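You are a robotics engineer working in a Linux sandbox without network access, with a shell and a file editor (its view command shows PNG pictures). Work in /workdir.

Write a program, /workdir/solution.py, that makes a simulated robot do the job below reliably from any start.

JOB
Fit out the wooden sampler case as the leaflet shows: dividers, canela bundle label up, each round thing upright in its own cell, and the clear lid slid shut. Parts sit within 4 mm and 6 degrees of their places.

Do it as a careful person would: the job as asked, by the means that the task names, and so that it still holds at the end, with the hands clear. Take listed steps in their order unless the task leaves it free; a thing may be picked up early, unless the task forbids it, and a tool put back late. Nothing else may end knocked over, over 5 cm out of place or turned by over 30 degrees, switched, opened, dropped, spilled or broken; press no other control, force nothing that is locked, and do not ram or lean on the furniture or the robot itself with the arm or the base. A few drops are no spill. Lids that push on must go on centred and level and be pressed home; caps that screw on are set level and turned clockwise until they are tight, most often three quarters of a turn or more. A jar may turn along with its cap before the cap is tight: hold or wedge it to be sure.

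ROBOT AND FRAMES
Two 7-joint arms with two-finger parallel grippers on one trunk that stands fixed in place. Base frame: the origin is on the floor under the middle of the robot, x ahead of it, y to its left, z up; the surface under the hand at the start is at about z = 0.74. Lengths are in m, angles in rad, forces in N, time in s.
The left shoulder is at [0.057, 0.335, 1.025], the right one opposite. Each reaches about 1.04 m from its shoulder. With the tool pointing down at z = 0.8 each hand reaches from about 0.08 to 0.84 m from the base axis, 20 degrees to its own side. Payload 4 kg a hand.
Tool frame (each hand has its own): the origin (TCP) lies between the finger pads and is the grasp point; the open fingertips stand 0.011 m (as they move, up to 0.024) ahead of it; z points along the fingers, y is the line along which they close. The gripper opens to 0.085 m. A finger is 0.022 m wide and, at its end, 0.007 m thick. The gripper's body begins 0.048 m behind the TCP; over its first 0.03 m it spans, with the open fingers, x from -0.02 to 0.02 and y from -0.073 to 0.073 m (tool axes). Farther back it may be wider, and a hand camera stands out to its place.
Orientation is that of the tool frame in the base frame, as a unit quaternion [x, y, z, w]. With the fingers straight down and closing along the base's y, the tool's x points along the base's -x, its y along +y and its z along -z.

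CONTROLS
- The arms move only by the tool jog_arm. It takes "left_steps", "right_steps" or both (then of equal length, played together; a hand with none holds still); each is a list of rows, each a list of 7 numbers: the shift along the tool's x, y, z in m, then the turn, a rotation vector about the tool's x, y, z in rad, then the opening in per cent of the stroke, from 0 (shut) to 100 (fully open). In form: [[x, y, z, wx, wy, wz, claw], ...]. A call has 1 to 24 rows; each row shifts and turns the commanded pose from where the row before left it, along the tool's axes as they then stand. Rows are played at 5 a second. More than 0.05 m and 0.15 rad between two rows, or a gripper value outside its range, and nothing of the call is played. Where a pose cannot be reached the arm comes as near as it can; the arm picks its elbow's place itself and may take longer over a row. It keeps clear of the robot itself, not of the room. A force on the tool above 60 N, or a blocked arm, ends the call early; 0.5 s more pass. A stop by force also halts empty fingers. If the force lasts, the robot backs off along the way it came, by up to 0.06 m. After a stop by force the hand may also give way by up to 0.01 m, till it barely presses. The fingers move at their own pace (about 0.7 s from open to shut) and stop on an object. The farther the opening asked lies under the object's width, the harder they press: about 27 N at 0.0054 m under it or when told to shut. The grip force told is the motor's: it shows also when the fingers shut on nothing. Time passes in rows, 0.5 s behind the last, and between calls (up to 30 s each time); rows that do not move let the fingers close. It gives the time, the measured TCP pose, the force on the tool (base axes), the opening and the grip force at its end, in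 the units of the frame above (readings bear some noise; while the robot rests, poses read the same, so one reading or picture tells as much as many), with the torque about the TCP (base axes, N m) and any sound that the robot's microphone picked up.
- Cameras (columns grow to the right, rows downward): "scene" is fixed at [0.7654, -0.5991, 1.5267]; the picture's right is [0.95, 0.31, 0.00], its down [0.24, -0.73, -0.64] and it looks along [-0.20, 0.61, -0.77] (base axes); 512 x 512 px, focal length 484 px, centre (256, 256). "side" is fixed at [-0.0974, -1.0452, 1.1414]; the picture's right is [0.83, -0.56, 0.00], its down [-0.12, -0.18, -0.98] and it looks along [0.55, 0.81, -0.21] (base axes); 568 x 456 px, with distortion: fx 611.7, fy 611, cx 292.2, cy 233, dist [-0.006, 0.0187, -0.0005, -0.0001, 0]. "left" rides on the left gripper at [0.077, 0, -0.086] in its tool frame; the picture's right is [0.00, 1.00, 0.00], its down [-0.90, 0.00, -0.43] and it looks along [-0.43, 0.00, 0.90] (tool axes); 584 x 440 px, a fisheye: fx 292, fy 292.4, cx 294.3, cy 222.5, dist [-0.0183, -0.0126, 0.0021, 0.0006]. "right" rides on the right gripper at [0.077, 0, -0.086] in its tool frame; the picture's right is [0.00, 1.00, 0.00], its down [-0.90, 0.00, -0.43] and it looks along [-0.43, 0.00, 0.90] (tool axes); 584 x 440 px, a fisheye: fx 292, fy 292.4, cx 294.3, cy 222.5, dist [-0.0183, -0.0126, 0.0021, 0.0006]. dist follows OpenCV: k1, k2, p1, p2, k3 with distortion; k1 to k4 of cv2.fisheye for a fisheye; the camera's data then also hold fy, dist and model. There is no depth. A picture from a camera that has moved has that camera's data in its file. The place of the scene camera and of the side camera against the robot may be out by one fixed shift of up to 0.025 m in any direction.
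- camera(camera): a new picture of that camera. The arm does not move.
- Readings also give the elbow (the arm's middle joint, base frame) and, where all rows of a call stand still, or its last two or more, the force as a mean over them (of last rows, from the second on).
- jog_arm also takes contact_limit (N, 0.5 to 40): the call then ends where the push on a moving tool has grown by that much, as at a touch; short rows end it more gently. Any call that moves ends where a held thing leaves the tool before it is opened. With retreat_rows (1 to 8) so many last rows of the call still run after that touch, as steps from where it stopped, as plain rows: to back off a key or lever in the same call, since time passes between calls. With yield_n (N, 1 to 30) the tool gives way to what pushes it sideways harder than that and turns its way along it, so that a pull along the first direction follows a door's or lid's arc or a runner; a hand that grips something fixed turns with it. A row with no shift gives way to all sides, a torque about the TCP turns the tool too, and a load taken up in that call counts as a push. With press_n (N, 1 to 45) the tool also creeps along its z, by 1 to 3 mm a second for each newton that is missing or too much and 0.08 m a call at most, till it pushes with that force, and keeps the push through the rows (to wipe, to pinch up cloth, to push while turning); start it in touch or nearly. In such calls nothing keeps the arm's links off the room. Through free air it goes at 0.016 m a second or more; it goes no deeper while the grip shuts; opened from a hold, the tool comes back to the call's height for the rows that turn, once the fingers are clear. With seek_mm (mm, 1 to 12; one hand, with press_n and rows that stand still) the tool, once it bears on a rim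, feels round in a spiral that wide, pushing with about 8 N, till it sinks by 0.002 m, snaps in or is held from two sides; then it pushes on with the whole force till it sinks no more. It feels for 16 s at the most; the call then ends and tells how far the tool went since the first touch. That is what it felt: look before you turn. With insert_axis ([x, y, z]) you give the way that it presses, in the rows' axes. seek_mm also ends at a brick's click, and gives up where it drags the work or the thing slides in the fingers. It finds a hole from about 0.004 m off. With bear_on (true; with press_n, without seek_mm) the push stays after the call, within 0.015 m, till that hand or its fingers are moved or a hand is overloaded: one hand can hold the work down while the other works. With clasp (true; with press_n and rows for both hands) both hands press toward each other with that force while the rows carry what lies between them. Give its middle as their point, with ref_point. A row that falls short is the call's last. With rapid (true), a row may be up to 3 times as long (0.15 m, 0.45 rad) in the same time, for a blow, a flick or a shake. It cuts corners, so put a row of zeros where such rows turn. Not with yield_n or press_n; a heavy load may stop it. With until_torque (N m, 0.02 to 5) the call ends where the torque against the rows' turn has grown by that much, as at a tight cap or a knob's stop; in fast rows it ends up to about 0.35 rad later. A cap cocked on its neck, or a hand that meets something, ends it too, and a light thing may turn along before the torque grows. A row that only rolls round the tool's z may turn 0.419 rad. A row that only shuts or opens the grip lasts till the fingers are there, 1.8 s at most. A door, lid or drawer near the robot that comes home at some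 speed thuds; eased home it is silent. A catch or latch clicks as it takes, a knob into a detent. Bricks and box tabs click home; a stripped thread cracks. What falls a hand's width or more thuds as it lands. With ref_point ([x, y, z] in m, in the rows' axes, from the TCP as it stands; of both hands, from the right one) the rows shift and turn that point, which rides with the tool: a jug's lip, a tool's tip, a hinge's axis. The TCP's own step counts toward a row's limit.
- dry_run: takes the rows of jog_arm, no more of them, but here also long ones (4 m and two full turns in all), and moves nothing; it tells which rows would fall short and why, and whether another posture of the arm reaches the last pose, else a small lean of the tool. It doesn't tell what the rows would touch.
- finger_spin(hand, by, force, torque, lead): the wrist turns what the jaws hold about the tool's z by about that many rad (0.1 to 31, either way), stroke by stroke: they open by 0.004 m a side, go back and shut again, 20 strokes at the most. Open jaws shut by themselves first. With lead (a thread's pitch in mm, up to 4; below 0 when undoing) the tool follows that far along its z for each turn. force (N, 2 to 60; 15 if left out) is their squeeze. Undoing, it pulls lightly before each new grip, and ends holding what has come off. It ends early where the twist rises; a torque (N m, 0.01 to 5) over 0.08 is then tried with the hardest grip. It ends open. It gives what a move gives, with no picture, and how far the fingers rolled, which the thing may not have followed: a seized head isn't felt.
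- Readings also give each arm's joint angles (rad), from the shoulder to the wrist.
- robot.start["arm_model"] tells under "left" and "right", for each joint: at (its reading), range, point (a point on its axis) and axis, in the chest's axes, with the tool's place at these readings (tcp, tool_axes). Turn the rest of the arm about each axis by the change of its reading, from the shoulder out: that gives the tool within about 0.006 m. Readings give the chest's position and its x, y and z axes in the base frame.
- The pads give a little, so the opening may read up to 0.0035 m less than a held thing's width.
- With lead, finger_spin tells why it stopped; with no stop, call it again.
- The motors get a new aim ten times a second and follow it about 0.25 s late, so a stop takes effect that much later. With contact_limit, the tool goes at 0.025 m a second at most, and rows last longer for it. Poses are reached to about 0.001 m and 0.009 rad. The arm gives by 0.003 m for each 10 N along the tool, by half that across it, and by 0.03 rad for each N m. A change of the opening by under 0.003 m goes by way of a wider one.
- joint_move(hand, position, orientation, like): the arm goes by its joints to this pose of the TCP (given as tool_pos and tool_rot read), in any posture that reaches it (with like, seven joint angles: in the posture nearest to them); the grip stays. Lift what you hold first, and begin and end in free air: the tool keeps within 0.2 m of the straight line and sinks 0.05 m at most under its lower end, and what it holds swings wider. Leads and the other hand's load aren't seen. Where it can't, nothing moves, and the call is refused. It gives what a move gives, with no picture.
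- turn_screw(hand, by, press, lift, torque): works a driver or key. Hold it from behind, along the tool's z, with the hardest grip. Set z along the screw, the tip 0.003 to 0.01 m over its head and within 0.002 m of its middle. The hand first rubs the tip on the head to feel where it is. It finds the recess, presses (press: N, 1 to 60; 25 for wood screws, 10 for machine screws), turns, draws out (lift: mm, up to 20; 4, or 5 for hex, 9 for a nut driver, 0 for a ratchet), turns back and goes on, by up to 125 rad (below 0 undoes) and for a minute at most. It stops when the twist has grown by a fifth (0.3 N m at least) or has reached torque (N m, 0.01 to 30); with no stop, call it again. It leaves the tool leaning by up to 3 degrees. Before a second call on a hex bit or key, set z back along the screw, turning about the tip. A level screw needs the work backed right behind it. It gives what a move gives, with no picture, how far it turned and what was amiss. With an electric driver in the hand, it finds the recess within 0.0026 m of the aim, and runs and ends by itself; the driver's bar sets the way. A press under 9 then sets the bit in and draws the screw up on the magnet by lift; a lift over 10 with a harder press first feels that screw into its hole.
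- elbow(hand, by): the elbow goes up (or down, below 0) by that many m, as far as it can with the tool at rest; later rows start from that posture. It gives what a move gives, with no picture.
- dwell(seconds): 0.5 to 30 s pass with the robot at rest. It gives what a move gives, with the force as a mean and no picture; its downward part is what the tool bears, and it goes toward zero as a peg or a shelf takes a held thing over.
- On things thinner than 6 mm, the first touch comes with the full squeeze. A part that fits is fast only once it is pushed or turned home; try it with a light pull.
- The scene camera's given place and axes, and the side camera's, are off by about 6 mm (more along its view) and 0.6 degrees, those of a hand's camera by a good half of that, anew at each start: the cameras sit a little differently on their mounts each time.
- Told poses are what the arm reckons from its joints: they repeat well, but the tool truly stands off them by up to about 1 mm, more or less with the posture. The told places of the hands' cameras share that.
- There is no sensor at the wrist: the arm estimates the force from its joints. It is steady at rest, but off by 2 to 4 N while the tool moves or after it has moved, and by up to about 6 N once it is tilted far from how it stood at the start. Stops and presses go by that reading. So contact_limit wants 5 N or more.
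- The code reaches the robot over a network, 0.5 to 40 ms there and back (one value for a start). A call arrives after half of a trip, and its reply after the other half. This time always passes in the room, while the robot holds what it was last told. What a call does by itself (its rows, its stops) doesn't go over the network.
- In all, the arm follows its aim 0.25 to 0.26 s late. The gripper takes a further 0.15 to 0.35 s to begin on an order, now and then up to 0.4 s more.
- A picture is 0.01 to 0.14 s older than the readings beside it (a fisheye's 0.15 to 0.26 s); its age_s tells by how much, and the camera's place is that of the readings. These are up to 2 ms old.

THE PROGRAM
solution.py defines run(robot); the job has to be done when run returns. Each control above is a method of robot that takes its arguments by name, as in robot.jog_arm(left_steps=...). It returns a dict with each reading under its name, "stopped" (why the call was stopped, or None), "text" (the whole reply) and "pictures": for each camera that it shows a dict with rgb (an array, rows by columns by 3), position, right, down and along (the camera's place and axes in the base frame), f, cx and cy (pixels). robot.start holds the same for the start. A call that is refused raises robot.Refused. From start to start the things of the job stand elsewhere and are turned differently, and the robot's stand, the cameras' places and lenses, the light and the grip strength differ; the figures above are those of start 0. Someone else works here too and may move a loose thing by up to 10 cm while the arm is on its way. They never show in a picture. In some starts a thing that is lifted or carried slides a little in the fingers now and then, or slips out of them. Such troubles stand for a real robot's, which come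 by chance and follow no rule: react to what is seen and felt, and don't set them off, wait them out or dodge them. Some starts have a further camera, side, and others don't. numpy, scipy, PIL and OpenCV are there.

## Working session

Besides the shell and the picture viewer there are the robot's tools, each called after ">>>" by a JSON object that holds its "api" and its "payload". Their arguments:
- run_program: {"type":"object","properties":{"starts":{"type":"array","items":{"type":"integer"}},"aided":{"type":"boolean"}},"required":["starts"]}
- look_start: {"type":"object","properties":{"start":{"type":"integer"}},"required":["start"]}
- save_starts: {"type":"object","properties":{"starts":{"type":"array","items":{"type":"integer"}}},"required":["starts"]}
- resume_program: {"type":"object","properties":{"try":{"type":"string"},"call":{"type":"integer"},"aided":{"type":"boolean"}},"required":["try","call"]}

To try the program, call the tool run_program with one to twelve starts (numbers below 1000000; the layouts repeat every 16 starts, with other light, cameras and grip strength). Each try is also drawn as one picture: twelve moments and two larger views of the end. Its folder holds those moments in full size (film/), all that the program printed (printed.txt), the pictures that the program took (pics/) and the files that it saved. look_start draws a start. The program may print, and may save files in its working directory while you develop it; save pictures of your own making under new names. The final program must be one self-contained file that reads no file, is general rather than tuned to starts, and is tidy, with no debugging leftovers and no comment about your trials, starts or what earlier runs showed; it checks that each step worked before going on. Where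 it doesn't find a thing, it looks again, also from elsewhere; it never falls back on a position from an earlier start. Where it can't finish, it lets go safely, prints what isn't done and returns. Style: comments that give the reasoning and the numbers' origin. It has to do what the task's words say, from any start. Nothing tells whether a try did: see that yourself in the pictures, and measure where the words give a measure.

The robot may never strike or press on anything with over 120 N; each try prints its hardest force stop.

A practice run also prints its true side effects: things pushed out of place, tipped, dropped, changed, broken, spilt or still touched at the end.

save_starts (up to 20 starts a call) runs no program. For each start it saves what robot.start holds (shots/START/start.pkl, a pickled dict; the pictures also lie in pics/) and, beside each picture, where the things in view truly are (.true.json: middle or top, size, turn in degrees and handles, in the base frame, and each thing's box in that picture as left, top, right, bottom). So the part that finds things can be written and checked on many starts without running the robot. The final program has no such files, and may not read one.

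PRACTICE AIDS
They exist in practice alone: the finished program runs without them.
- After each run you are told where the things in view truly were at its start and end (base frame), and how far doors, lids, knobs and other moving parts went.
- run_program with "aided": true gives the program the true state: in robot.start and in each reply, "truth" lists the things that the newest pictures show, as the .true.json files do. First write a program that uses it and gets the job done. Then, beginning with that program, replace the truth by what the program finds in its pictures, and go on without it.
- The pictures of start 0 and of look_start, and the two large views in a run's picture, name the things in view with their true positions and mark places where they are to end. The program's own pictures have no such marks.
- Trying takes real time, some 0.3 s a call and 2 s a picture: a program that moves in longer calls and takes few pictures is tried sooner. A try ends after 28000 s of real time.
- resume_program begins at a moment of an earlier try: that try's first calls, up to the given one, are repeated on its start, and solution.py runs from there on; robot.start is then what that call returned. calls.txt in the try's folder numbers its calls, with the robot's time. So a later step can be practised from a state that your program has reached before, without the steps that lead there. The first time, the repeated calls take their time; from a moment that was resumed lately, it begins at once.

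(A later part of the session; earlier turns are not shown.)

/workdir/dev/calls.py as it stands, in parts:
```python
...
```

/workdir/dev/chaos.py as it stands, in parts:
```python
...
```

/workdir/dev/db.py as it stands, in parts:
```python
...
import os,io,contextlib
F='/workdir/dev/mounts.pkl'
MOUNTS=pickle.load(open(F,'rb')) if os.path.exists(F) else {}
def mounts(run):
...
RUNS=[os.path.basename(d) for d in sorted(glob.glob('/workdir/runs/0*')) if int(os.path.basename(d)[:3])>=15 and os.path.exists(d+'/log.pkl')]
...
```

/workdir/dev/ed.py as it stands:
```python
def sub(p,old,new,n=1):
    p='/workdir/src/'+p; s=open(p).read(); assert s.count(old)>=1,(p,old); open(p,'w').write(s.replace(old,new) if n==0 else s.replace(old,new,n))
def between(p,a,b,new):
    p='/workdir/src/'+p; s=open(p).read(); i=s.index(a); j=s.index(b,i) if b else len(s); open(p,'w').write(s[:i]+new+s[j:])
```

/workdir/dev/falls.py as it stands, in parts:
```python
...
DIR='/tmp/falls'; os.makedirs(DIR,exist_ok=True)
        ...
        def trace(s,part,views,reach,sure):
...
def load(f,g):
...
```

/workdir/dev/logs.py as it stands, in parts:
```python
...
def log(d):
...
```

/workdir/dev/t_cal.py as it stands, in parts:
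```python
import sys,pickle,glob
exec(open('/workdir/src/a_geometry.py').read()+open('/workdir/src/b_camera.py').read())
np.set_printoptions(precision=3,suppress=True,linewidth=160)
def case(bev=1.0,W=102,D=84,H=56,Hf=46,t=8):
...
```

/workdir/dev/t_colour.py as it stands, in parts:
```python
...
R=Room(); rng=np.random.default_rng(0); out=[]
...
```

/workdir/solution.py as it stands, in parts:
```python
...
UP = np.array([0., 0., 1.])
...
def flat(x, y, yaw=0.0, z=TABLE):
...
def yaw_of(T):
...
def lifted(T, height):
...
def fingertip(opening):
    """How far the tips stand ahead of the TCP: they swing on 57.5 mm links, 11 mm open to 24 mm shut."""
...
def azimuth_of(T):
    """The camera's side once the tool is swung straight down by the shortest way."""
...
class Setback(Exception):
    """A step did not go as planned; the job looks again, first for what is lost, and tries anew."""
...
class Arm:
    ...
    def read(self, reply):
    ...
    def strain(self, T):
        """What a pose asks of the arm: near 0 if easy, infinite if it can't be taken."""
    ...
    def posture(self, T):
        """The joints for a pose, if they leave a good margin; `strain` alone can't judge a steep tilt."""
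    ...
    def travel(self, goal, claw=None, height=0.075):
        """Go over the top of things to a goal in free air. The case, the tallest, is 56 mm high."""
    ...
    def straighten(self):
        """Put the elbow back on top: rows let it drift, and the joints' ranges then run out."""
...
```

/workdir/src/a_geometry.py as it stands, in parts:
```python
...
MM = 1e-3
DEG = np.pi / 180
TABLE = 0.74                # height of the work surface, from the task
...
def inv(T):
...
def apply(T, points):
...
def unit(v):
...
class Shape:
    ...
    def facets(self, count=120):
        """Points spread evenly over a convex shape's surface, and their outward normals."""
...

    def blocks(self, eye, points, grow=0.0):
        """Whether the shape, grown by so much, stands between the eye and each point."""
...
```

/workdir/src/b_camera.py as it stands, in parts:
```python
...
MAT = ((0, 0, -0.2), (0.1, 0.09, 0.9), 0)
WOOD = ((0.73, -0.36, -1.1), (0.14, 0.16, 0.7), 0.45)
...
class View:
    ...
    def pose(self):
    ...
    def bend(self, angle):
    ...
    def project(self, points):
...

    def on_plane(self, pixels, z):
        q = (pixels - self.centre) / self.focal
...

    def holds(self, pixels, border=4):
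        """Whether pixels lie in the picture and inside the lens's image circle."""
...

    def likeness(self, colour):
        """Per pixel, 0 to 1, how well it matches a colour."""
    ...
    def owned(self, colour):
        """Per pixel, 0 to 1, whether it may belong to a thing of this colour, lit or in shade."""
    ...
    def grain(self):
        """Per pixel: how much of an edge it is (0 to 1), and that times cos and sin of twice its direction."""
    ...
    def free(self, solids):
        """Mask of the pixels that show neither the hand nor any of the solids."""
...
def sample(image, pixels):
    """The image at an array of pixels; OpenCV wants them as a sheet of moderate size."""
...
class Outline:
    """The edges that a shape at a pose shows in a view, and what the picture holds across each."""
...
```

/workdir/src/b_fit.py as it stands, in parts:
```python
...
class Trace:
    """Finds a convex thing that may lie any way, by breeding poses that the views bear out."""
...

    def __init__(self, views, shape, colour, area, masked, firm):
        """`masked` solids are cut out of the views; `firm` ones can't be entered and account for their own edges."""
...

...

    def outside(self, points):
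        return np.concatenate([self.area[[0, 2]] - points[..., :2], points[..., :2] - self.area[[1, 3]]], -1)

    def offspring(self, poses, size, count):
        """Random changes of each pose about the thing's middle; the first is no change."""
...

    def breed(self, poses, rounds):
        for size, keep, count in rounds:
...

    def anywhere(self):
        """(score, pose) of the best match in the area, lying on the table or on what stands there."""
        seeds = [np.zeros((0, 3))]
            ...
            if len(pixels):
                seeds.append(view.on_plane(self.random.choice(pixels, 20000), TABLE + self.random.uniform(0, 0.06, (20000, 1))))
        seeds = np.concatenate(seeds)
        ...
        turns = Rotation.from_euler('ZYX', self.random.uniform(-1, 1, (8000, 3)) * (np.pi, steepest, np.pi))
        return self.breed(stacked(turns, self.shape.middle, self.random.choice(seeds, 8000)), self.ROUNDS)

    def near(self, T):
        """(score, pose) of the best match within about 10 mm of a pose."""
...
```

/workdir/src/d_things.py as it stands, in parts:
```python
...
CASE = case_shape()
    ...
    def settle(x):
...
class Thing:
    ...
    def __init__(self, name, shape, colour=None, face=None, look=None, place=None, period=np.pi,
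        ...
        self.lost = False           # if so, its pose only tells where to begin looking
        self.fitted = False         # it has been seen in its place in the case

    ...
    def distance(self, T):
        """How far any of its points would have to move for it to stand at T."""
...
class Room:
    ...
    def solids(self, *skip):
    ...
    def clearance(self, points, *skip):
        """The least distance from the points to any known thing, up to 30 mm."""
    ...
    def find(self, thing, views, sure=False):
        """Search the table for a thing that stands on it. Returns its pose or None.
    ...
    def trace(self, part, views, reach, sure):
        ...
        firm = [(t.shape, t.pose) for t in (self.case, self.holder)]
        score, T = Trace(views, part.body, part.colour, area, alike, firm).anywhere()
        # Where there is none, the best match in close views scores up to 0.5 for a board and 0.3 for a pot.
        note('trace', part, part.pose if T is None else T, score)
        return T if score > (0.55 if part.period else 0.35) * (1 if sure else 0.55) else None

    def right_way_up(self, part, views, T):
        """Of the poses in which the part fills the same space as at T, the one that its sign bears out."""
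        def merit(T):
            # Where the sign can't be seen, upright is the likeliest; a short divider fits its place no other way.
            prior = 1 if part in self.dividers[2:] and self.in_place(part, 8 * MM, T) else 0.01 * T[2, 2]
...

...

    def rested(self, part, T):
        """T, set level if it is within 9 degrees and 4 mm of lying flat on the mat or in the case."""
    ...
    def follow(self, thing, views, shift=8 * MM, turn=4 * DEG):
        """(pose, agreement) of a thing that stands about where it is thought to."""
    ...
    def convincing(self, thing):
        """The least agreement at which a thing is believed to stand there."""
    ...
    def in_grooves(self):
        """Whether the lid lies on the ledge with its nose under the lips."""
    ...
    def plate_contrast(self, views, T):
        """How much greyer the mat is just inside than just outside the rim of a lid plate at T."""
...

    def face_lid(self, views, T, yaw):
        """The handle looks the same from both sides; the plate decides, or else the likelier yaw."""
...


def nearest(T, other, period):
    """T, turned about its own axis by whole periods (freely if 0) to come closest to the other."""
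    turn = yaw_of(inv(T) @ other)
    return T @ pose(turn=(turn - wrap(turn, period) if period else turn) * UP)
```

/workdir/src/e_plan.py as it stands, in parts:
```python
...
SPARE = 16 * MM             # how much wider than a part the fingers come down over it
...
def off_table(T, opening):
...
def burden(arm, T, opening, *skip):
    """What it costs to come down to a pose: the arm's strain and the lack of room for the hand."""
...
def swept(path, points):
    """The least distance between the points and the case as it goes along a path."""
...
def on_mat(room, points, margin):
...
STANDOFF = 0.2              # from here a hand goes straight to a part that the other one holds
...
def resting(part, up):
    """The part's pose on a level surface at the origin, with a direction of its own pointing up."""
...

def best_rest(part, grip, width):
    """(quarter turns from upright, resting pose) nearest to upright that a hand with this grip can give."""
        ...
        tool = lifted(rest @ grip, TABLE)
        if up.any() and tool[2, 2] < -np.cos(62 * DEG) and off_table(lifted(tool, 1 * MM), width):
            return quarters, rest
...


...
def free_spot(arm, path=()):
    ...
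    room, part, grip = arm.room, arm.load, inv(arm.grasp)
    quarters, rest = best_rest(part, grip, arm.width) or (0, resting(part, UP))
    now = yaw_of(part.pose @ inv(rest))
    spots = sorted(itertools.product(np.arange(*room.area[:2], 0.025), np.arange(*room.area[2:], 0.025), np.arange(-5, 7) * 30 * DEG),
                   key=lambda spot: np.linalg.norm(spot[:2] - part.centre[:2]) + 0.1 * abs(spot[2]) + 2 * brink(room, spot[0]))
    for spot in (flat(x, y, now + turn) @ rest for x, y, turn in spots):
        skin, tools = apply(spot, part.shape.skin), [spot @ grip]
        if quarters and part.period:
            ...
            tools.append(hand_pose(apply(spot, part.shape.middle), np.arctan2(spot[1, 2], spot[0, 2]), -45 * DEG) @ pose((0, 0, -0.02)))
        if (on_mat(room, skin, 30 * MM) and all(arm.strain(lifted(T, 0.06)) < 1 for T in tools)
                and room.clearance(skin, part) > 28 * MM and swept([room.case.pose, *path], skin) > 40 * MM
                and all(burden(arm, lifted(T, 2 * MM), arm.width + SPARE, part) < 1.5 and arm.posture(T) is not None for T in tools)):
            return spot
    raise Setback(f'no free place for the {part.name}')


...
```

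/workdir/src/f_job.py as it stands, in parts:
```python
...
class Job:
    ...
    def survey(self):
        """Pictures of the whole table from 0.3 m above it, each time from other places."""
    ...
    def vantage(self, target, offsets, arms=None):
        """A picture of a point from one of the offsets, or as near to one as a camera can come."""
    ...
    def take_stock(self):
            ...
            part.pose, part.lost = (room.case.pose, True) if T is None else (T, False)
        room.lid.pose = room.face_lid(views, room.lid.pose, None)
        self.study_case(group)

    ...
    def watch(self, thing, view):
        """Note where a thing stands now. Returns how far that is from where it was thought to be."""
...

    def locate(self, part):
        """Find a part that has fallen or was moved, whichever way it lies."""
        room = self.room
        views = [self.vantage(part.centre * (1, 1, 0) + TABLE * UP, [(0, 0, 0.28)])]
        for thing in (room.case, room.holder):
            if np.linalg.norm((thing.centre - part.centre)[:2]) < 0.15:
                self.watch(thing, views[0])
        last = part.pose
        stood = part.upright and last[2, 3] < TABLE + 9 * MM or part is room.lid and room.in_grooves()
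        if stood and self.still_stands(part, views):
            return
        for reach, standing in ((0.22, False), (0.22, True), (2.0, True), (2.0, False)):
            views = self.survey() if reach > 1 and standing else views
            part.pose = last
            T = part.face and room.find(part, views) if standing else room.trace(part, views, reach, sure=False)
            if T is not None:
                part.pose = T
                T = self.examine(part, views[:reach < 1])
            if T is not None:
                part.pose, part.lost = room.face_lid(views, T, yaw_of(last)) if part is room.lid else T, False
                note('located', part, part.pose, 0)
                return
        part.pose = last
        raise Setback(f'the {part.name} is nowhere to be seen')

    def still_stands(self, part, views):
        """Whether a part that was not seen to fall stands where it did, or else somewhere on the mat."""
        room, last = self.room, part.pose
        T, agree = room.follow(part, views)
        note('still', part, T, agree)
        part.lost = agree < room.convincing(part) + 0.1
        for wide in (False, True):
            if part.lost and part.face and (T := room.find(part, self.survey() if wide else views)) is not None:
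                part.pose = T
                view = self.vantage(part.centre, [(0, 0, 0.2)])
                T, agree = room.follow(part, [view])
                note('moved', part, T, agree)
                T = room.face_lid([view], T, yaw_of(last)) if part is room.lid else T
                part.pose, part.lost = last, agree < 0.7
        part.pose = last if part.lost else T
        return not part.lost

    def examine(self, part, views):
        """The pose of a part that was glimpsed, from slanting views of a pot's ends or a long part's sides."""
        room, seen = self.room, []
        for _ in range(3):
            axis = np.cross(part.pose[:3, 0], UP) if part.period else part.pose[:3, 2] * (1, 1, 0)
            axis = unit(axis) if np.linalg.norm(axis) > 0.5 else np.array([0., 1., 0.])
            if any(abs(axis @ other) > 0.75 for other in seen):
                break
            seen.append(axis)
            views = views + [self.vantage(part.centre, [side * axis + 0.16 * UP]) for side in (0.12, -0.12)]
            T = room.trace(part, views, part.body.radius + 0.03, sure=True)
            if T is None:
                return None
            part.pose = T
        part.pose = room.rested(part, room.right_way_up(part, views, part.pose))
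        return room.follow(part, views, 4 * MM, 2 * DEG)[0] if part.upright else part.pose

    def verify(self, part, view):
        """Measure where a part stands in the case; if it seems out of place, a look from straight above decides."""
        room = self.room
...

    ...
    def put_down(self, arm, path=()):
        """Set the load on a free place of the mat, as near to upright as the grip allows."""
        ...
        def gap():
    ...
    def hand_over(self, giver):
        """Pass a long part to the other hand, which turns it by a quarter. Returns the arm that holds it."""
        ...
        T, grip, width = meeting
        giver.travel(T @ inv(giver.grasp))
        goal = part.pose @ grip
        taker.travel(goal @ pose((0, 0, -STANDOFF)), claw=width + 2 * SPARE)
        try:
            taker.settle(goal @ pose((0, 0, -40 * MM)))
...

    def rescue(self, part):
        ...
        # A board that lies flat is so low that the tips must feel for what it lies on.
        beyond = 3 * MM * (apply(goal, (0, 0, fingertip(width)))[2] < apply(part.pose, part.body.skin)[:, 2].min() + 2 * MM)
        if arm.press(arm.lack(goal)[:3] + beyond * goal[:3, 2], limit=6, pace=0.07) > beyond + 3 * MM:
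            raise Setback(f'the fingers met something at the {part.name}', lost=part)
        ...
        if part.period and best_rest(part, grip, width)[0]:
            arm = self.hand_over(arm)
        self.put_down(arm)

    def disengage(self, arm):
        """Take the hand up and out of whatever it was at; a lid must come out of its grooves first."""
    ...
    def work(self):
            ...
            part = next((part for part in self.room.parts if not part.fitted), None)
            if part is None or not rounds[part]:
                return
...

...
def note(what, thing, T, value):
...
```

```bash
cd /workdir/dev; cp -r ../src /tmp/src_before_trace; cat > /tmp/e5.py <<'EOF'
import sys; sys.path.insert(0,'/workdir/dev')
from ed import *
between('a_geometry.py','    def blocks(self, eye, points, grow=0.0):',None,'''    def entry(self, eye, rays, grow=0.0):
        """After how many of its lengths each ray enters the shape, grown by so much; infinite if it misses."""
        first = np.full(len(rays), np.inf)
        for A, b in self.planes:
            rate = rays @ A.T
            rate[np.abs(rate) < 1e-12] = 1e-12
            t = (b + grow - A @ eye) / rate
            enter = np.where(rate < 0, t, 0).max(1)
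            leave = np.where(rate > 0, t, np.inf).min(1)
            first = np.where(enter < np.minimum(leave, first), enter, first)
        return first

    def blocks(self, eye, points, grow=0.0):
        """Whether the shape stands between the eye and each point."""
        return self.entry(eye, points - eye, grow) < 1
''')
C='b_camera.py'
between(C,'    def on_plane(self, pixels, z):','    def holds(','''    def rays(self, pixels):
        q = (pixels - self.centre) / self.focal
        angle = bent = np.maximum(np.linalg.norm(q, axis=-1, keepdims=True), 1e-9)
        for _ in range(6):
            angle = bent / self.bend(angle)
        return np.concatenate([q * np.sin(angle) / bent, np.cos(angle)], -1) @ self.pose[:3, :3].T

    def on_plane(self, rays, z):
        return self.eye + rays * (z - self.eye[2]) / np.minimum(rays[..., 2:], -1e-3)

    def depth(self, rays, solids):
        """How far it is along each ray to the first of the solids, up to 2 m."""
        depth = np.full(rays.shape[:-1], 2, np.float32)
        for shape, T in solids:
            toward = apply(T, shape.middle) - self.eye
            near = rays @ toward > np.sqrt(max(toward @ toward - shape.radius ** 2, 0))
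            depth[near] = np.minimum(depth[near], shape.entry(apply(inv(T), self.eye), rays[near] @ T[:3, :3]))
        return depth

''')
B='b_fit.py'
between(B,'    def __init__(self, views, shape, colour, area, masked, firm):','    def outside(self, points):','''    BASE = 0.15

    def __init__(self, views, shape, colour, area, covers, masked, firm):
        """Of the `covers` that may hide it, the `masked` ones look like it, and the `firm` ones can't be entered."""
        self.views, self.shape, self.area, self.firm = views, shape, area, firm
        self.random = np.random.default_rng(0)
        self.points, self.normals = shape.facets()
        half = np.ptp(shape.skin, axis=0) / 2
        # A turn by these angles moves the thing's far corners as much as a unit shift does.
        self.scales = np.r_[1, 1, 1, 1.5 / np.sqrt(half @ half - half ** 2)]
        self.clues, self.depths = [], []
        for view in views:
            # Mat and wood speak against a pose far more than a label or a glint does.
            own, ground = view.owned(colour), np.maximum(view.likeness(MAT), view.likeness(WOOD))
            # Edges count less where the colour is far, and where a firm solid accounts for them.
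            near = 0.3 + 0.7 * cv2.dilate(cv2.blur(own, (3, 3)), np.ones((7, 7)))
            for pixel in (p for solid in firm for p in Outline(view, *solid).pixels):
                cv2.circle(near, np.int32(pixel + 0.5).tolist(), 3, 0.3, -1)
            rays = view.rays(view.pixels)
            usable = view.free(masked) * np.any([self.outside(view.on_plane(rays, TABLE + z)).max(-1) < 0 for z in (0, 0.07)], 0)
            self.clues.append(np.dstack([own - (1 - own) * (0.12 + 0.4 * ground), near[..., None] * view.grain[..., 1:],
                                         np.ones_like(own)]) * usable[..., None])
            self.depths.append(view.depth(rays, covers))

    def support(self, poses, clues):
        """For each pose, how well its face shows the colour and its edges lie along those seen; and
        how much of it is in view, which is the most that this could come to."""
        edges, first, second = self.shape.edges
        crease, along = np.sum(first * second, 1) < 0.7, unit(np.cross(first, second))
        total = np.zeros((2, len(poses)))
        for view, clue, depth in zip(self.views, clues, self.depths):
            eye = (view.eye - poses[:, None, :3, 3]) @ poses[:, :3, :3]
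            # On average a convex thing shows a quarter of its surface.
            shown = np.maximum(np.sum(unit(eye - self.points) * self.normals, 2), 0) * 0.3 / (len(self.points) / 4)
            a, b = (np.sum((eye - edges) * side, 2) > 0 for side in (first, second))
            lined = (a != b) + 0.6 * (a & b & crease)
            for local, weight in ((self.points, shown), (edges, lined / np.maximum(lined.sum(1, keepdims=True), 1))):
                i, k = np.nonzero(weight)
                points = np.einsum('nij,nj->ni', poses[i, :3, :3], local[k]) + poses[i, :3, 3]
                pixels = view.project(points)
                found = sample(clue, pixels)
                if local is edges:
                    x, y = unit(view.project(points + MM * np.einsum('nij,nj->ni', poses[i, :3, :3], along[k])) - pixels).T
                    found[:, 0] = found[:, 1] * (x * x - y * y) + found[:, 2] * 2 * x * y
                clear = weight[i, k] * (np.linalg.norm(points - view.eye, axis=1) < sample(depth, pixels) + 4 * MM)
                total += [np.bincount(i, clear * found[:, channel], len(poses)) for channel in (0, 3)]
        return total / len(self.views)

    def score(self, poses, clues):
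        borne, visible = self.support(poses, clues)
        # It can't lie in the table, in a firm solid or off the area; each mm beyond the first costs.
        faces = self.points @ poses[:, :3, :3].transpose(0, 2, 1) + poses[:, None, :3, 3]
        wrong = [TABLE - faces[..., 2], self.outside(faces.mean(1))]
        wrong += [-shape.distance(apply(inv(T), faces[:, ::3])) for shape, T in self.firm]
        return borne - self.BASE * visible - 0.05 * np.maximum(np.concatenate(wrong, 1).max(1) / MM - 1, 0)

''')
between(B,'    def breed(self, poses, rounds):','    def anywhere','''    def breed(self, poses):
        for size, keep, count in self.ROUNDS:
            clues = [cv2.GaussianBlur(clue, (0, 0), 0.3 + size / 2) * np.float32([1, 1 + size / 5, 1 + size / 5, 1])
                     for clue in self.clues]
            poses = self.offspring(poses[np.argsort(-self.score(poses, clues))[:keep]], size * MM, count)
            scores = self.score(poses.reshape(-1, 4, 4), clues).reshape(-1, count)
            poses = poses[np.arange(len(poses)), scores.argmax(1)]
        best = poses[[scores.max(1).argmax()]]
        borne, visible = self.support(best, clues)[:, 0]
        self.visible = visible
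        return borne / max(visible, 0.5), best[0]

''')
sub(B,'view.on_plane(self.random.choice(pixels, 20000),','view.on_plane(view.rays(self.random.choice(pixels, 20000)),')
between(B,', self.ROUNDS)\n\n    def near',None,')\n')
D='d_things.py'
sub(D,'Trace(views, part.body, part.colour, area, alike, firm)','Trace(views, part.body, part.colour, area, self.solids(part, self.walls, self.lid), alike, firm)')
EOF
python3 /tmp/e5.py; grep -n on_plane ../src/*.py | cut -c1-120; cat > t_falls.py <<'EOF'
"""t_falls.py part-of-n : traces the cached falls with the present source"""
from falls import *
import time
g=lib('/workdir/dev/notes.py'); g['note']=lambda *a:None
for kv in sys.argv[3:]: exec(kv,g)
FILES=sorted(glob.glob(DIR+'/*.pkl'))
sel=[f for f in FILES if pickle.load(open(f,'rb'))['sure']==(sys.argv[2]!='weak')]
k,n=map(int,sys.argv[1].split('/'))
T0=g['Trace']; last=[]
class Tr(T0):
    def anywhere(s): r=T0.anywhere(s); last.append((r,getattr(s,'visible',0),s)); return r
g['Trace']=Tr
for f in sel[k::n]:
    d=load(f,g); R,p=d['room'],d['part']; t0=time.time()
    R.trace(p,d['views'],d['reach'],d['sure']); (sc,T),vis,_=last[-1]; dt=time.time()-t0
    ts=[t for t in d['truth'] if t['name']==g['NAMES'].get(p.name,p.name)]
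    line='%s %s %-9s v%d %.2f vis %.2f %2.0fs'%(d['run'][1:3],d['run'][9:]+':%d'%d['n'],p.name[:9],len(d['views']),sc,vis,dt)
    if ts and T is not None:
        c=apply(T,p.shape.middle); t=min(ts,key=lambda t:np.linalg.norm(t['centre']-c)); e=(c-t['centre'])@T[:3,:3]*1e3
        tl=np.arccos(np.clip(T[2,2],-1,1))/DEG; fold=lambda a:min(a,180-a)
        line+=' e[%3.0f %3.0f %3.0f] dt%3.0f'%(*e,fold(tl)-fold(t['tilt']))
    if sys.argv[2]=='false':
        ghost=g['Thing']('g',p.shape,body=None); big=g['Shape']([g['box'](*np.c_[p.body.skin.min(0)*1e3-3,p.body.skin.max(0)*1e3+3].ravel())])
        class Tf(Tr):
            def __init__(s,v,sh,col,area,cov,masked,firm): T0.__init__(s,v,sh,col,area+(-.05,.05,-.05,.05),cov,masked+[(big,T)],firm)
        g['Trace']=Tf; R.trace(p,d['views'],d['reach'],True); g['Trace']=Tr
        line+='  false %.2f vis %.2f'%(last[-1][0][0],last[-1][1])
    print(line,flush=True)
EOF
python3 t_falls.py 0/2 false > /tmp/o0 2>&1 & python3 t_falls.py 1/2 false > /tmp/o1 2>&1; wait; sort -k3,3 /tmp/o0 /tmp/o1
```

```text
../src/b_camera.py:71:    def on_plane(self, rays, z):
../src/b_fit.py:126:            usable = view.free(masked) * np.any([self.outside(view.on_plane(rays, TABLE + z)).max(-1
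../src/b_fit.py:193:                seeds.append(view.on_plane(view.rays(self.random.choice(pixels, 20000)), TABLE + sel
23 81:45 canela bu v3 0.71 vis 1.10 14s e[  4   0   1] dt  1  false 0.44 vis 0.46
23 81:67 canela bu v3 0.80 vis 0.93 18s e[ -3  -1  -0] dt  1  false 0.32 vis 0.41
23 89:43 canela bu v3 0.59 vis 1.27 16s e[  2  -1  -1] dt -1  false 0.17 vis 0.21
23 89:55 canela bu v3 0.63 vis 1.11 13s e[  3   0  -0] dt -0  false 0.14 vis 0.17
23 89:73 canela bu v3 0.61 vis 1.18 15s e[  3  -0  -0] dt -0  false 0.14 vis 0.18
23 89:98 canela bu v3 0.31 vis 0.44 17s e[301   5 742] dt-71  false 0.40 vis 0.58
23 94:45 canela bu v3 0.63 vis 1.19 13s e[  4  -0   0] dt  2  false 0.32 vis 0.43
23 94:58 canela bu v3 0.64 vis 1.22 15s e[  4   1  -0] dt  1  false 0.36 vis 0.46
25 129:47 canela bu v3 0.63 vis 1.13 14s e[ 14   0   0] dt -1  false 0.33 vis 0.67
25 130:72 canela bu v3 0.79 vis 1.11  9s e[  4  -1   0] dt  2  false 0.44 vis 0.35
23 85:266 champa tu v3 0.43 vis 1.25 13s e[  1   0  -0] dt  2  false 0.00 vis 0.00
23 85:33 champa tu v3 0.36 vis 1.28 13s e[  0  -0   0] dt  1  false 0.00 vis 0.00
24 121:198 champa tu v3 0.50 vis 1.27 12s e[  1   1   1] dt  1  false 0.00 vis 0.00
25 132:263 copal tin v3 0.74 vis 1.26  8s e[ -1   1   1] dt  2  false 0.00 vis 0.00
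25 128:116 left shor v3 0.80 vis 0.88 13s e[ -9  -1  -0] dt  1  false 0.27 vis 0.68
25 129:166 left shor v3 0.55 vis 0.98  8s e[ -1   1  -0] dt  1  false 0.35 vis 0.51
25 132:200 left shor v3 0.68 vis 1.17  5s e[ -1  -0  -1] dt -0  false 0.31 vis 0.78
23 85:349 lid       v3 0.62 vis 1.31 10s e[  1 142   5] dt  5  false 0.00 vis 0.00
23 85:372 lid       v3 0.63 vis 1.31 11s e[ -1   0   2] dt  3  false 0.43 vis 1.23
23 85:465 lid       v3 0.44 vis 0.96 13s e[ 56 -29 110] dt 43  false 0.39 vis 0.95
23 85:471 lid       v3 0.54 vis 0.91 10s e[ -1   2  12] dt 11  false 0.23 vis 0.57
23 85:498 lid       v2 0.49 vis 1.25  9s e[  0 131  38] dt 32  false 0.42 vis 0.50
23 85:503 lid       v2 0.56 vis 1.36  8s e[ -0 143   3] dt  3  false 0.34 vis 0.85
23 90:269 lid       v3 0.62 vis 1.32 10s e[  0 141 -11] dt  7  false 0.15 vis 0.14
23 91:274 lid       v3 0.65 vis 1.00 10s e[  0 142   5] dt  6  false 0.12 vis 0.47
23 91:279 lid       v5 0.62 vis 1.14 16s e[  1 142   5] dt  6  false 0.16 vis 0.14
24 124:305 lid       v3 0.63 vis 1.34 11s e[ -0   1  -6] dt  3  false 0.80 vis 0.58
24 85:171 mirra tin v3 0.71 vis 1.26  8s e[  0   0   1] dt  2  false 0.32 vis 0.33
25 132:305 mirra tin v3 0.78 vis 1.17  4s e[  1   0   1] dt  1  false 0.42 vis 0.52
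25 130:124 plain lon v2 0.76 vis 0.65  7s e[  4   2   2] dt -3  false 0.28 vis 0.69
25 130:98 plain lon v3 0.76 vis 0.68 10s e[-12   0  -0] dt -1  false 0.25 vis 0.27
25 131:73 plain lon v3 0.72 vis 1.00 11s e[ -1   1  -0] dt -2  false 0.14 vis 0.12
25 132:76 plain lon v3 0.77 vis 1.29 14s e[  0  -0   0] dt -2  false 0.33 vis 0.57
23 85:143 right sho v3 0.59 vis 1.09 12s e[ -0   1  -0] dt  2  false 0.12 vis 0.34
25 131:194 right sho v3 0.68 vis 0.70 11s e[  0   1   0] dt  1  false 0.33 vis 0.69
25 132:328 rosa tin  v3 0.33 vis 1.10  9s e[  0   1  -1] dt  2  false 0.00 vis 0.00
25 132:356 rosa tin  v2 0.27 vis 1.00  4s e[  1   1   0] dt  3  false 0.00 vis 0.00
24 123:131 slotted l v3 0.66 vis 1.15 16s e[  1   1  -1] dt  1  false 0.40 vis 1.13
25 131:135 slotted l v3 0.62 vis 1.23 13s e[  0   0  -0] dt  3  false 0.24 vis 0.44
25 132:139 slotted l v3 0.75 vis 1.32 14s e[ -0   1   1] dt  2  false 0.31 vis 0.47
```

```bash
cd /workdir/dev; cat > /tmp/e6.py <<'EOF'
import sys; sys.path.insert(0,'/workdir/dev')
from ed import *
B='b_fit.py'
sub(B,'''        best = poses[[scores.max(1).argmax()]]
''','''        # A long thing's sides fit as well a little way along, so its ends get a say of their own.
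        poses = poses[scores.max(1).argmax()] @ np.array([pose((x * MM, 0, 0)) for x in range(-20, 21)])
        best = poses[[self.score(poses, clues).argmax()]]
''')
EOF
python3 /tmp/e6.py; mkdir -p /tmp/falls_old; mv /tmp/falls/023_start85_4[6-9]* /tmp/falls/023_start85_5* /tmp/falls/023_start89_09* /tmp/falls_old/; python3 t_falls.py 0/2 sure > /tmp/o0 2>&1 & python3 t_falls.py 1/2 sure > /tmp/o1 2>&1; wait; sort -k3,3 /tmp/o0 /tmp/o1 | awk '{s=$0; sub(/.*e\[/,"",s); split(s,a," "); if (a[1]>2||a[1]<-2) print}'; python3 t_falls.py 0/2 weak > /tmp/o0 2>&1 & python3 t_falls.py 1/2 weak > /tmp/o1 2>&1; wait; echo weak; sort -k3,3 /tmp/o0 /tmp/o1 | cut -c4-
```

```text
23 81:45 canela bu v3 0.71 vis 1.10 13s e[  4   0   1] dt  1
23 89:55 canela bu v3 0.63 vis 1.11  8s e[  3   0  -0] dt -0
23 89:73 canela bu v3 0.61 vis 1.18  9s e[  3  -0  -0] dt -0
23 94:45 canela bu v3 0.63 vis 1.20 12s e[ -4  -0   0] dt  2
23 94:58 canela bu v3 0.64 vis 1.22 10s e[  4   1  -0] dt  1
25 129:47 canela bu v3 0.66 vis 1.12 11s e[  4   0   0] dt -1
25 130:72 canela bu v3 0.79 vis 1.10 13s e[ -3  -1   0] dt  2
25 128:116 left shor v3 0.80 vis 0.88 10s e[ -9  -1  -0] dt  1
25 130:124 plain lon v2 0.76 vis 0.65 10s e[  3   2   2] dt -3
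25 130:98 plain lon v3 0.79 vis 0.67 10s e[ -4   0  -0] dt -1
weak
81:40 canela bu v1 0.85 vis 1.07  4s e[ -7  -0   6] dt  1
81:62 canela bu v1 0.85 vis 1.13  5s e[  5   1  -9] dt  8
89:38 canela bu v1 0.68 vis 1.29  5s e[  1   1  -1] dt -4
89:50 canela bu v1 0.79 vis 1.09  4s e[  4  -1   0] dt -2
89:68 canela bu v1 0.71 vis 1.29  5s e[ -2   2  -0] dt -4
94:40 canela bu v1 0.75 vis 1.24  4s e[  8   0  -4] dt  3
94:53 canela bu v1 0.69 vis 1.25  4s e[  7   1  -8] dt  2
129:41 canela bu v1 0.75 vis 1.27  4s e[  1   6   2] dt  4
130:68 canela bu v1 0.90 vis 1.24  4s e[  1  -1  -7] dt  2
85:261 champa tu v1 0.48 vis 1.19  4s e[ -1  -1  -4] dt  5
85:29 champa tu v1 0.51 vis 1.19  4s e[ -9  12  -9] dt 39
121:193 champa tu v1 0.61 vis 1.19  4s e[ -1  -8  -1] dt 36
132:258 copal tin v1 0.84 vis 1.22  4s e[  2   1   0] dt  7
128:112 left shor v1 0.80 vis 0.81  4s e[  1  -0  25] dt 15
129:161 left shor v1 0.54 vis 1.49  3s e[-141 -145 -152] dt 62
132:196 left shor v1 0.74 vis 1.08  4s e[ -0   0   2] dt-10
85:344 lid       v1 0.74 vis 1.30  3s e[  3 142   3] dt  7
85:367 lid       v1 0.74 vis 1.30  3s e[  1   0  -4] dt  5
90:263 lid       v1 0.67 vis 1.26  4s e[  2   1   5] dt 10
91:269 lid       v1 0.62 vis 1.28  4s e[ 26 233 -231] dt 46
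124:299 lid       v1 0.73 vis 1.29  3s e[  0  -0  -1] dt  1
85:166 mirra tin v1 0.82 vis 1.22  3s e[  0   1   1] dt  2
132:300 mirra tin v1 0.93 vis 1.22  4s e[  1   1   1] dt  5
89:68 plain lon v1 0.70 vis 1.47  4s e[  1  -6   1] dt -4
130:94 plain lon v1 0.77 vis 1.00  5s e[ 15 -35   3] dt -6
131:68 plain lon v1 0.78 vis 1.14  4s e[  2  -1   1] dt  3
132:71 plain lon v1 0.74 vis 1.48  6s e[  0   4   1] dt-16
85:139 right sho v1 0.63 vis 1.50  3s e[ 16 -107 164] dt 46
131:189 right sho v1 0.89 vis 0.81  4s e[-11  -1   4] dt 11
94:189 rosa tin  v1 0.79 vis 1.22  4s e[ -1   1   1] dt  4
132:323 rosa tin  v1 0.47 vis 1.22  4s e[ -2  -3  -3] dt 10
123:127 slotted l v1 0.61 vis 1.08  5s e[ -2  -2   2] dt  3
131:130 slotted l v1 0.82 vis 1.10  5s e[  1  -1  -2] dt  3
132:135 slotted l v1 0.79 vis 1.43  6s e[ -0   2   0] dt  1
```

```bash
cd /workdir/dev; python3 calls.py 025_start132 139 162 slotted | cut -c1-190; python3 - <<'EOF'
from logs import *
L=log('025_start132')
for i in (153,154,155): print(i,np.round(L[i][2]['left_joint angles'],2),np.round(L[i][2]['left_elbow'],3),np.round(L[i][2]['right_tool_pos'],3),np.round(L[i][2]['right_elbow'],3))
EOF
```

```text
139 camera left [([0.478, 0.168, 0.774], -42.0, 98)]
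140 jog l 19 t282.0 [455.8 204.7  91.7] az135.58 [  4.64 -16.21] F [-0.2 -0.4  2.2] w40.3 cmd [-15.8 -28.1  16.2]  
141 jog l 3 t283.1 [455.7 204.7  90.4] az135.58 [  4.64 -16.21] F [-0.7  1.1  2.2] w40.3 cmd [0.2 0.1 0.7]  
142 jog l 18 t287.2 [459.3 191.7  47.3] az135.69 [  4.7  -16.11] F [-0.2  2.3  2. ] w40.3 cmd [-0.4 -0.5 44.6]  
143 jog l 1 t288.4 [459.3 191.7  47.3] az135.69 [  4.7  -16.11] F [0.  1.6 2.1] w24.1 cmd [0. 0. 0.]  
144 jog l 5 t289.9 [459.1 191.9  72.7] az135.58 [  4.64 -16.21] F [-0.7  2.2  0.4] w24.1 cmd [ -6.4  -3.6 -23.9]  
145 jog l 24 t295.4 [545.   23.4 110.3] az5.66 [  6.06 -38.12] F [-1.3  2.6 -0.9] w24.1 cmd [-118.7   80.4   28.6]  
146 jog l 4 t296.7 [548.8  15.  109.7] az-0.99 [  2.09 -40.38] F [-0.1  2.   1.3] w24.1 cmd [3.7 6.2 6.8]  
147 jog r 14 t300.1 [ 492.5 -156.9  250.5] az-2.61 [ 1.88 40.67] F [ 0.3  0.1 -0.2] w36.0 cmd [ 123.6 -350.8  193. ]  
148 jog r 16 t303.8 [497.6 -42.2 139.2] az-2.61 [ 1.88 40.67] F [0.5 0.2 0.8] w36.0 cmd [  0.1  -0.7 160. ]  
149 jog r 3 t304.9 [497.8 -43.5 138.1] az-2.61 [ 1.88 40.67] F [-0.2  0.3 -0.5] w36.0 cmd [0.  1.1 0.1]  
150 jog r 3 t306.0 [497.6 -42.3 138.4] az-2.61 [ 1.88 40.67] F [-0.1  0.2  0. ] w36.0 cmd [-0.  -0.4  0.4]  
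151 jog l 1 t306.7 [549.   14.9 109.7] az-0.99 [  2.09 -40.28] F [-1.   1.8  1.5] w24.1 cmd [0. 0. 0.]  
152 jog r 12 t309.7 [499.  -14.7 109.9] az-2.61 [ 1.88 40.67] F [ 0.  -1.2  0.5] w36.0 cmd [ 0.2  0.4 39.6]  
153 jog r 1 t310.8 [499.  -14.7 109.9] az-2.73 [ 1.92 40.59] F [ 1.  -0.4  0.4] w4.3 cmd [0. 0. 0.]  
154 jog l 1 t311.9 [549.   15.  109.8] az-0.87 [  2.34 -40.53] F [-2.1  1.9  1.2] w40.3 cmd [0. 0. 0.]  
155 jog l 11 t314.3 [540.1 113.8 218.4] az-1.61 [  1.97 -40.46] F [-0.3  1.4  1. ] w40.3 cmd [   0.    0. -200.] stopped in row 10 (left hand): the arm was blocked; the commanded pose is now
156 jog r 14 t317.9 [ 649.7 -108.6   60.9] az-2.75 [-0.11  0.23] F [-1.8  0.   1.2] w4.1 cmd [154.6  76.   12.9]  
157 jog r 3 t319.0 [ 649.6 -109.    59.6] az-2.86 [-0.11  0.23] F [-1.2  0.5  0.5] w4.1 cmd [0.  0.  1.1]  
158 jog r 19 t322.7 [ 650.3 -108.3   34.5] az-2.75 [0.01 0.23] F [-0.2 -0.4  1.1] w4.1 cmd [ 0.   0.  34.8] stopped in row 16 (right hand): the force on the tool changed by as much as was as
159 jog r 1 t323.8 [ 650.3 -108.5   34.5] az-2.75 [0.01 0.23] F [ 0.4 -0.3  0.1] w20.0 cmd [0. 0. 0.]  
160 jog r 5 t325.3 [ 649.7 -108.8   75.1] az-2.86 [0.01 0.23] F [-1.1  0.7  0.3] w20.0 cmd [  0.   0. -40.]  
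161 jog r 6 t327.0 [ 649.2 -108.5   89.2] az-2.75 [0.01 0.23] F [-2.4 -1.   1.3] w20.0 cmd [ -0.   -0.1 -14.8]  
162 jog l 11 t329.8 [399.8 380.7 310.2] az0.00 [ 0.   -0.11] F [-1.8 -0.7 -0.2] w40.3 cmd [-138.9 -193.5 -194.8]  
153 [-0.3   1.   -0.86  1.69 -0.13  0.44 -0.05] [0.393 0.44  1.257] [ 0.499 -0.015  0.85 ] [ 0.327 -0.243  1.338]
154 [-0.31  1.01 -0.87  1.69 -0.14  0.44 -0.04] [0.394 0.444 1.254] [ 0.499 -0.015  0.85 ] [ 0.328 -0.244  1.338]
155 [-0.58  0.8  -0.98  1.67 -0.18  0.76 -0.01] [0.306 0.501 1.32 ] [ 0.499 -0.014  0.85 ] [ 0.328 -0.243  1.338]
```

```bash
cd /workdir/dev; cat > elbows.py <<'EOF'
from db import *
A={int(r.split('start')[1])%16:v[1] for r,v in MOUNTS.items()}
for run in RUNS:
    if int(run[:3])<int(sys.argv[1]): continue
    lay=int(run.split('start')[1])%16
    if lay not in A: A[lay]=mounts(run)[1]
    L=log(run); y=np.array([r['left_elbow'][1] for _,_,r in L if 'left_elbow' in r]); gap=A[lay][3]-y
    print('%s %.0f(%d,n%d)'%(run[9:],gap.min()*1e3,gap.argmin(),(gap<.11).sum()),end='; ')
EOF
python3 elbows.py 23
```

```text
72 134(147,n0); 77 109(124,n1); 79 169(175,n0); 81 133(159,n0); 84 168(82,n0); 85 101(105,n21); 87 117(5,n0); 89 104(191,n1); 90 194(155,n0); 91 134(118,n0); 94 119(0,n0); 120 135(141,n0); 121 129(104,n0); 122 195(153,n0); 123 135(148,n0); 124 126(101,n0); 77 109(124,n2); 85 113(173,n0); 87 117(5,n0); 89 119(67,n0); 94 119(0,n0); 128 171(77,n0); 129 164(49,n0); 130 151(204,n0); 131 97(66,n7); 132 60(127,n7); 
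```

```bash
cd /workdir/dev; cat > /tmp/e7.py <<'EOF'
import sys; sys.path.insert(0,'/workdir/dev')
from ed import *
D='d_things.py'; F='f_job.py'; P='e_plan.py'; B='b_fit.py'
sub(B,'''    BASE = 0.15

''','')
sub(B,'''        return borne - self.BASE * visible - 0.05''','''        # Chance alone bears out about 0.15 of what is in view.
        return borne - 0.15 * visible - 0.05''')
sub(B,'''        self.visible = visible
''','')
sub(B,'''        """(score, pose) of the best match in the area, lying on the table or on what stands there."""''',
'''        """(share borne out, pose) of the best match in the area, on the table or on what stands there."""''')
between(D,"        # Where there is none, the best match in close views","    def right_way_up",'''        note('trace', part, part.pose if T is None else T, score)
        # Where there is none, the best match in close views scores up to 0.45 for a brown thing. A pot's
        # colour is its own, but little of it shows when it stands on its head in a cell.
        least = (0.5 if part.period else 0.22) * (1 if sure else 0.6) * 0.85 ** min(part.searches, 2)
        return T if score > least else None

''')
sub(D,'''        self.fitted = False ''','''        self.searches = 0           # for it in vain, since it was lost
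        self.fitted = False ''')
between(F,"    def locate(self, part):","    def still_stands",'''    def locate(self, part):
        """Find a part that has fallen or was moved, whichever way it lies."""
        room, below = self.room, part.centre * (1, 1, 0) + TABLE * UP
        near = [self.vantage(below, [(0, 0, 0.28)])]
        for thing in (room.case, room.holder):
            if np.linalg.norm((thing.centre - below)[:2]) < 0.2:
                self.watch(thing, near[0])
        last = part.pose
        stood = part.upright and last[2, 3] < TABLE + 9 * MM or part is room.lid and room.in_grooves()
        if stood and self.still_stands(part, near):
            return
        # A second view, from another side at each search, tells heights and shows a board that stands on edge.
        aside = pose(turn=(azimuth_of(last @ FINGERS_DOWN) + 1.5 + part.searches) * UP)[:3, 0]
        near.append(self.vantage(below, [side * aside + 0.22 * UP for side in (0.12, -0.12)]))
        for reach, standing in ((0.22, False), (0.22, True), (2.0, True), (2.0, False)):
            views = near if reach < 1 else self.survey() if standing else views
            part.pose = last
            T = part.face and room.find(part, views) if standing else room.trace(part, views, reach, sure=False)
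            if T is not None:
                part.pose = T
                T = self.examine(part, near[:reach < 1])
            if T is not None:
                part.pose, part.lost, part.searches = T, False, 0
                note('located', part, part.pose, 0)
                return
        part.pose, part.searches = last, part.searches + 1
        raise Setback(f'the {part.name} is nowhere to be seen')

''')
sub(F,"(azimuth_of(last @ FINGERS_DOWN) + 1.5 + part.searches)","(yaw_of(last) + 1.5 + part.searches)")
between(F,"        room, last = self.room, part.pose\n        T, agree = room.follow(part, views)","    def verify",'''        room, last = self.room, part.pose
        T, agree = room.follow(part, views)
        note('still', part, T, agree)
        part.lost = agree < room.convincing(part) + 0.1
        for wide in (False, True):
            if part.lost and part.face and (T := room.find(part, self.survey() if wide else views)) is not None:
                part.pose = T
                views = [self.vantage(part.centre, [(0, 0, 0.2)])]
                T, agree = room.follow(part, views)
                note('moved', part, T, agree)
                part.pose, part.lost = last, agree < 0.7
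        if not part.lost:
            part.pose = room.face_lid(views, T) if part is room.lid and not room.in_grooves() else T
        return not part.lost

    def examine(self, part, views):
        """The pose of a part that was glimpsed, from slanting views of a pot's ends or a long part's sides."""
        room, seen = self.room, []
        for _ in range(3):
            axis = np.cross(part.pose[:3, 0], UP) if part.period else part.pose[:3, 2] * (1, 1, 0)
            axis = unit(axis) if np.linalg.norm(axis) > 0.5 else np.array([0., 1., 0.])
            if any(abs(axis @ other) > 0.75 for other in seen):
                break
            seen.append(axis)
            views = views + [self.vantage(part.centre, [side * axis + 0.16 * UP]) for side in (0.12, -0.12)]
            T = room.trace(part, views, part.body.radius + 0.04, sure=True)
            if T is None:
                return None
            part.pose = T
        part.pose = room.rested(part, room.right_way_up(part, views, part.pose))
        T = room.follow(part, views, 4 * MM, 2 * DEG)[0] if part.upright else part.pose
        return room.face_lid(views, T) if part is room.lid else T

''')
between(D,"    def face_lid(self","\n\ndef nearest",'''    def face_lid(self, views, T):
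        """The handle looks the same from both sides; the plate decides, which can't lie in the table or the case."""
        def merit(T):
            skin = apply(T, self.lid.shape.skin)
            sunk = max(TABLE - skin[:, 2].min(), -CASE.distance(apply(inv(self.case.pose), skin)).min())
            return self.plate_contrast(views, T) - 0.5 * max(0, sunk - 8 * MM)

        return max((T @ pose(turn=a * UP) for a in (0, np.pi)), key=merit)
''')
sub(F,"room.face_lid(views, room.lid.pose, None)","room.face_lid(views, room.lid.pose)")
# rescue
sub(F,'''        beyond = 3 * MM * (apply(goal, (0, 0, fingertip(width)))[2] < apply(part.pose, part.body.skin)[:, 2].min() + 2 * MM)
''','''        beyond = 3 * MM * (np.ptp(apply(part.pose, part.body.skin)[:, 2]) < 8 * MM)
''')
sub(F,'''            arm = self.hand_over(arm)
        self.put_down(arm)
''','''            arm = self.hand_over(arm)
        self.put_down(arm)
        part.lost = True
''')
sub(F,'''        giver.travel(T @ inv(giver.grasp))
        goal = part.pose @ grip
        taker.travel(goal @ pose((0, 0, -STANDOFF)), claw=width + 2 * SPARE)
''','''        # The way there can leave an elbow far out, which the long straight moves would take to the wall.
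        giver.travel(T @ inv(giver.grasp))
        giver.straighten()
        giver.settle(T @ inv(giver.grasp))
        goal = part.pose @ grip
        taker.travel(goal @ pose((0, 0, -STANDOFF)), claw=width + 2 * SPARE)
        taker.straighten()
''')
between(P,"    quarters, rest = best_rest(part, grip, arm.width) or","    now = yaw_of",'''    quarters, rest = best_rest(part, grip, arm.width, give=4 * MM) or (0, resting(part, UP))
''')
sub(P,"def best_rest(part, grip, width):","def best_rest(part, grip, width, give=1 * MM):")
sub(P,"off_table(lifted(tool, 1 * MM), width)","off_table(lifted(tool, give), width)")
between(P,"    for spot in (flat(x, y, now + turn) @ rest for","        skin, tools =",'''    for (gap, ease), (x, y, turn) in itertools.product(((28 * MM, 1), (12 * MM, 4)), spots):
        spot = flat(x, y, now + turn) @ rest
''')
between(P,"        if (on_mat(room, skin, 30 * MM) and all","            return spot\n    raise",'''        if (on_mat(room, skin, gap) and all(arm.strain(lifted(T, 0.06)) < ease for T in tools)
                and room.clearance(skin, part) > gap and swept([room.case.pose, *path], skin) > gap + 12 * MM
                and all(burden(arm, lifted(T, 5 * MM), arm.width + SPARE, part) < ease + 0.5 and arm.posture(T) is not None for T in tools)):
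''')
sub(F,"            if part is None or not rounds[part]:","            if part is None or not rounds[part] or any(part.searches > 4 for part in self.room.parts):")
EOF
python3 /tmp/e7.py; cd ..; python3 dev/build.py dev/notes.py dev/chaos.py; python3 -c "import ast;ast.parse(open('solution.py').read())"
```

```text
(no output)
```

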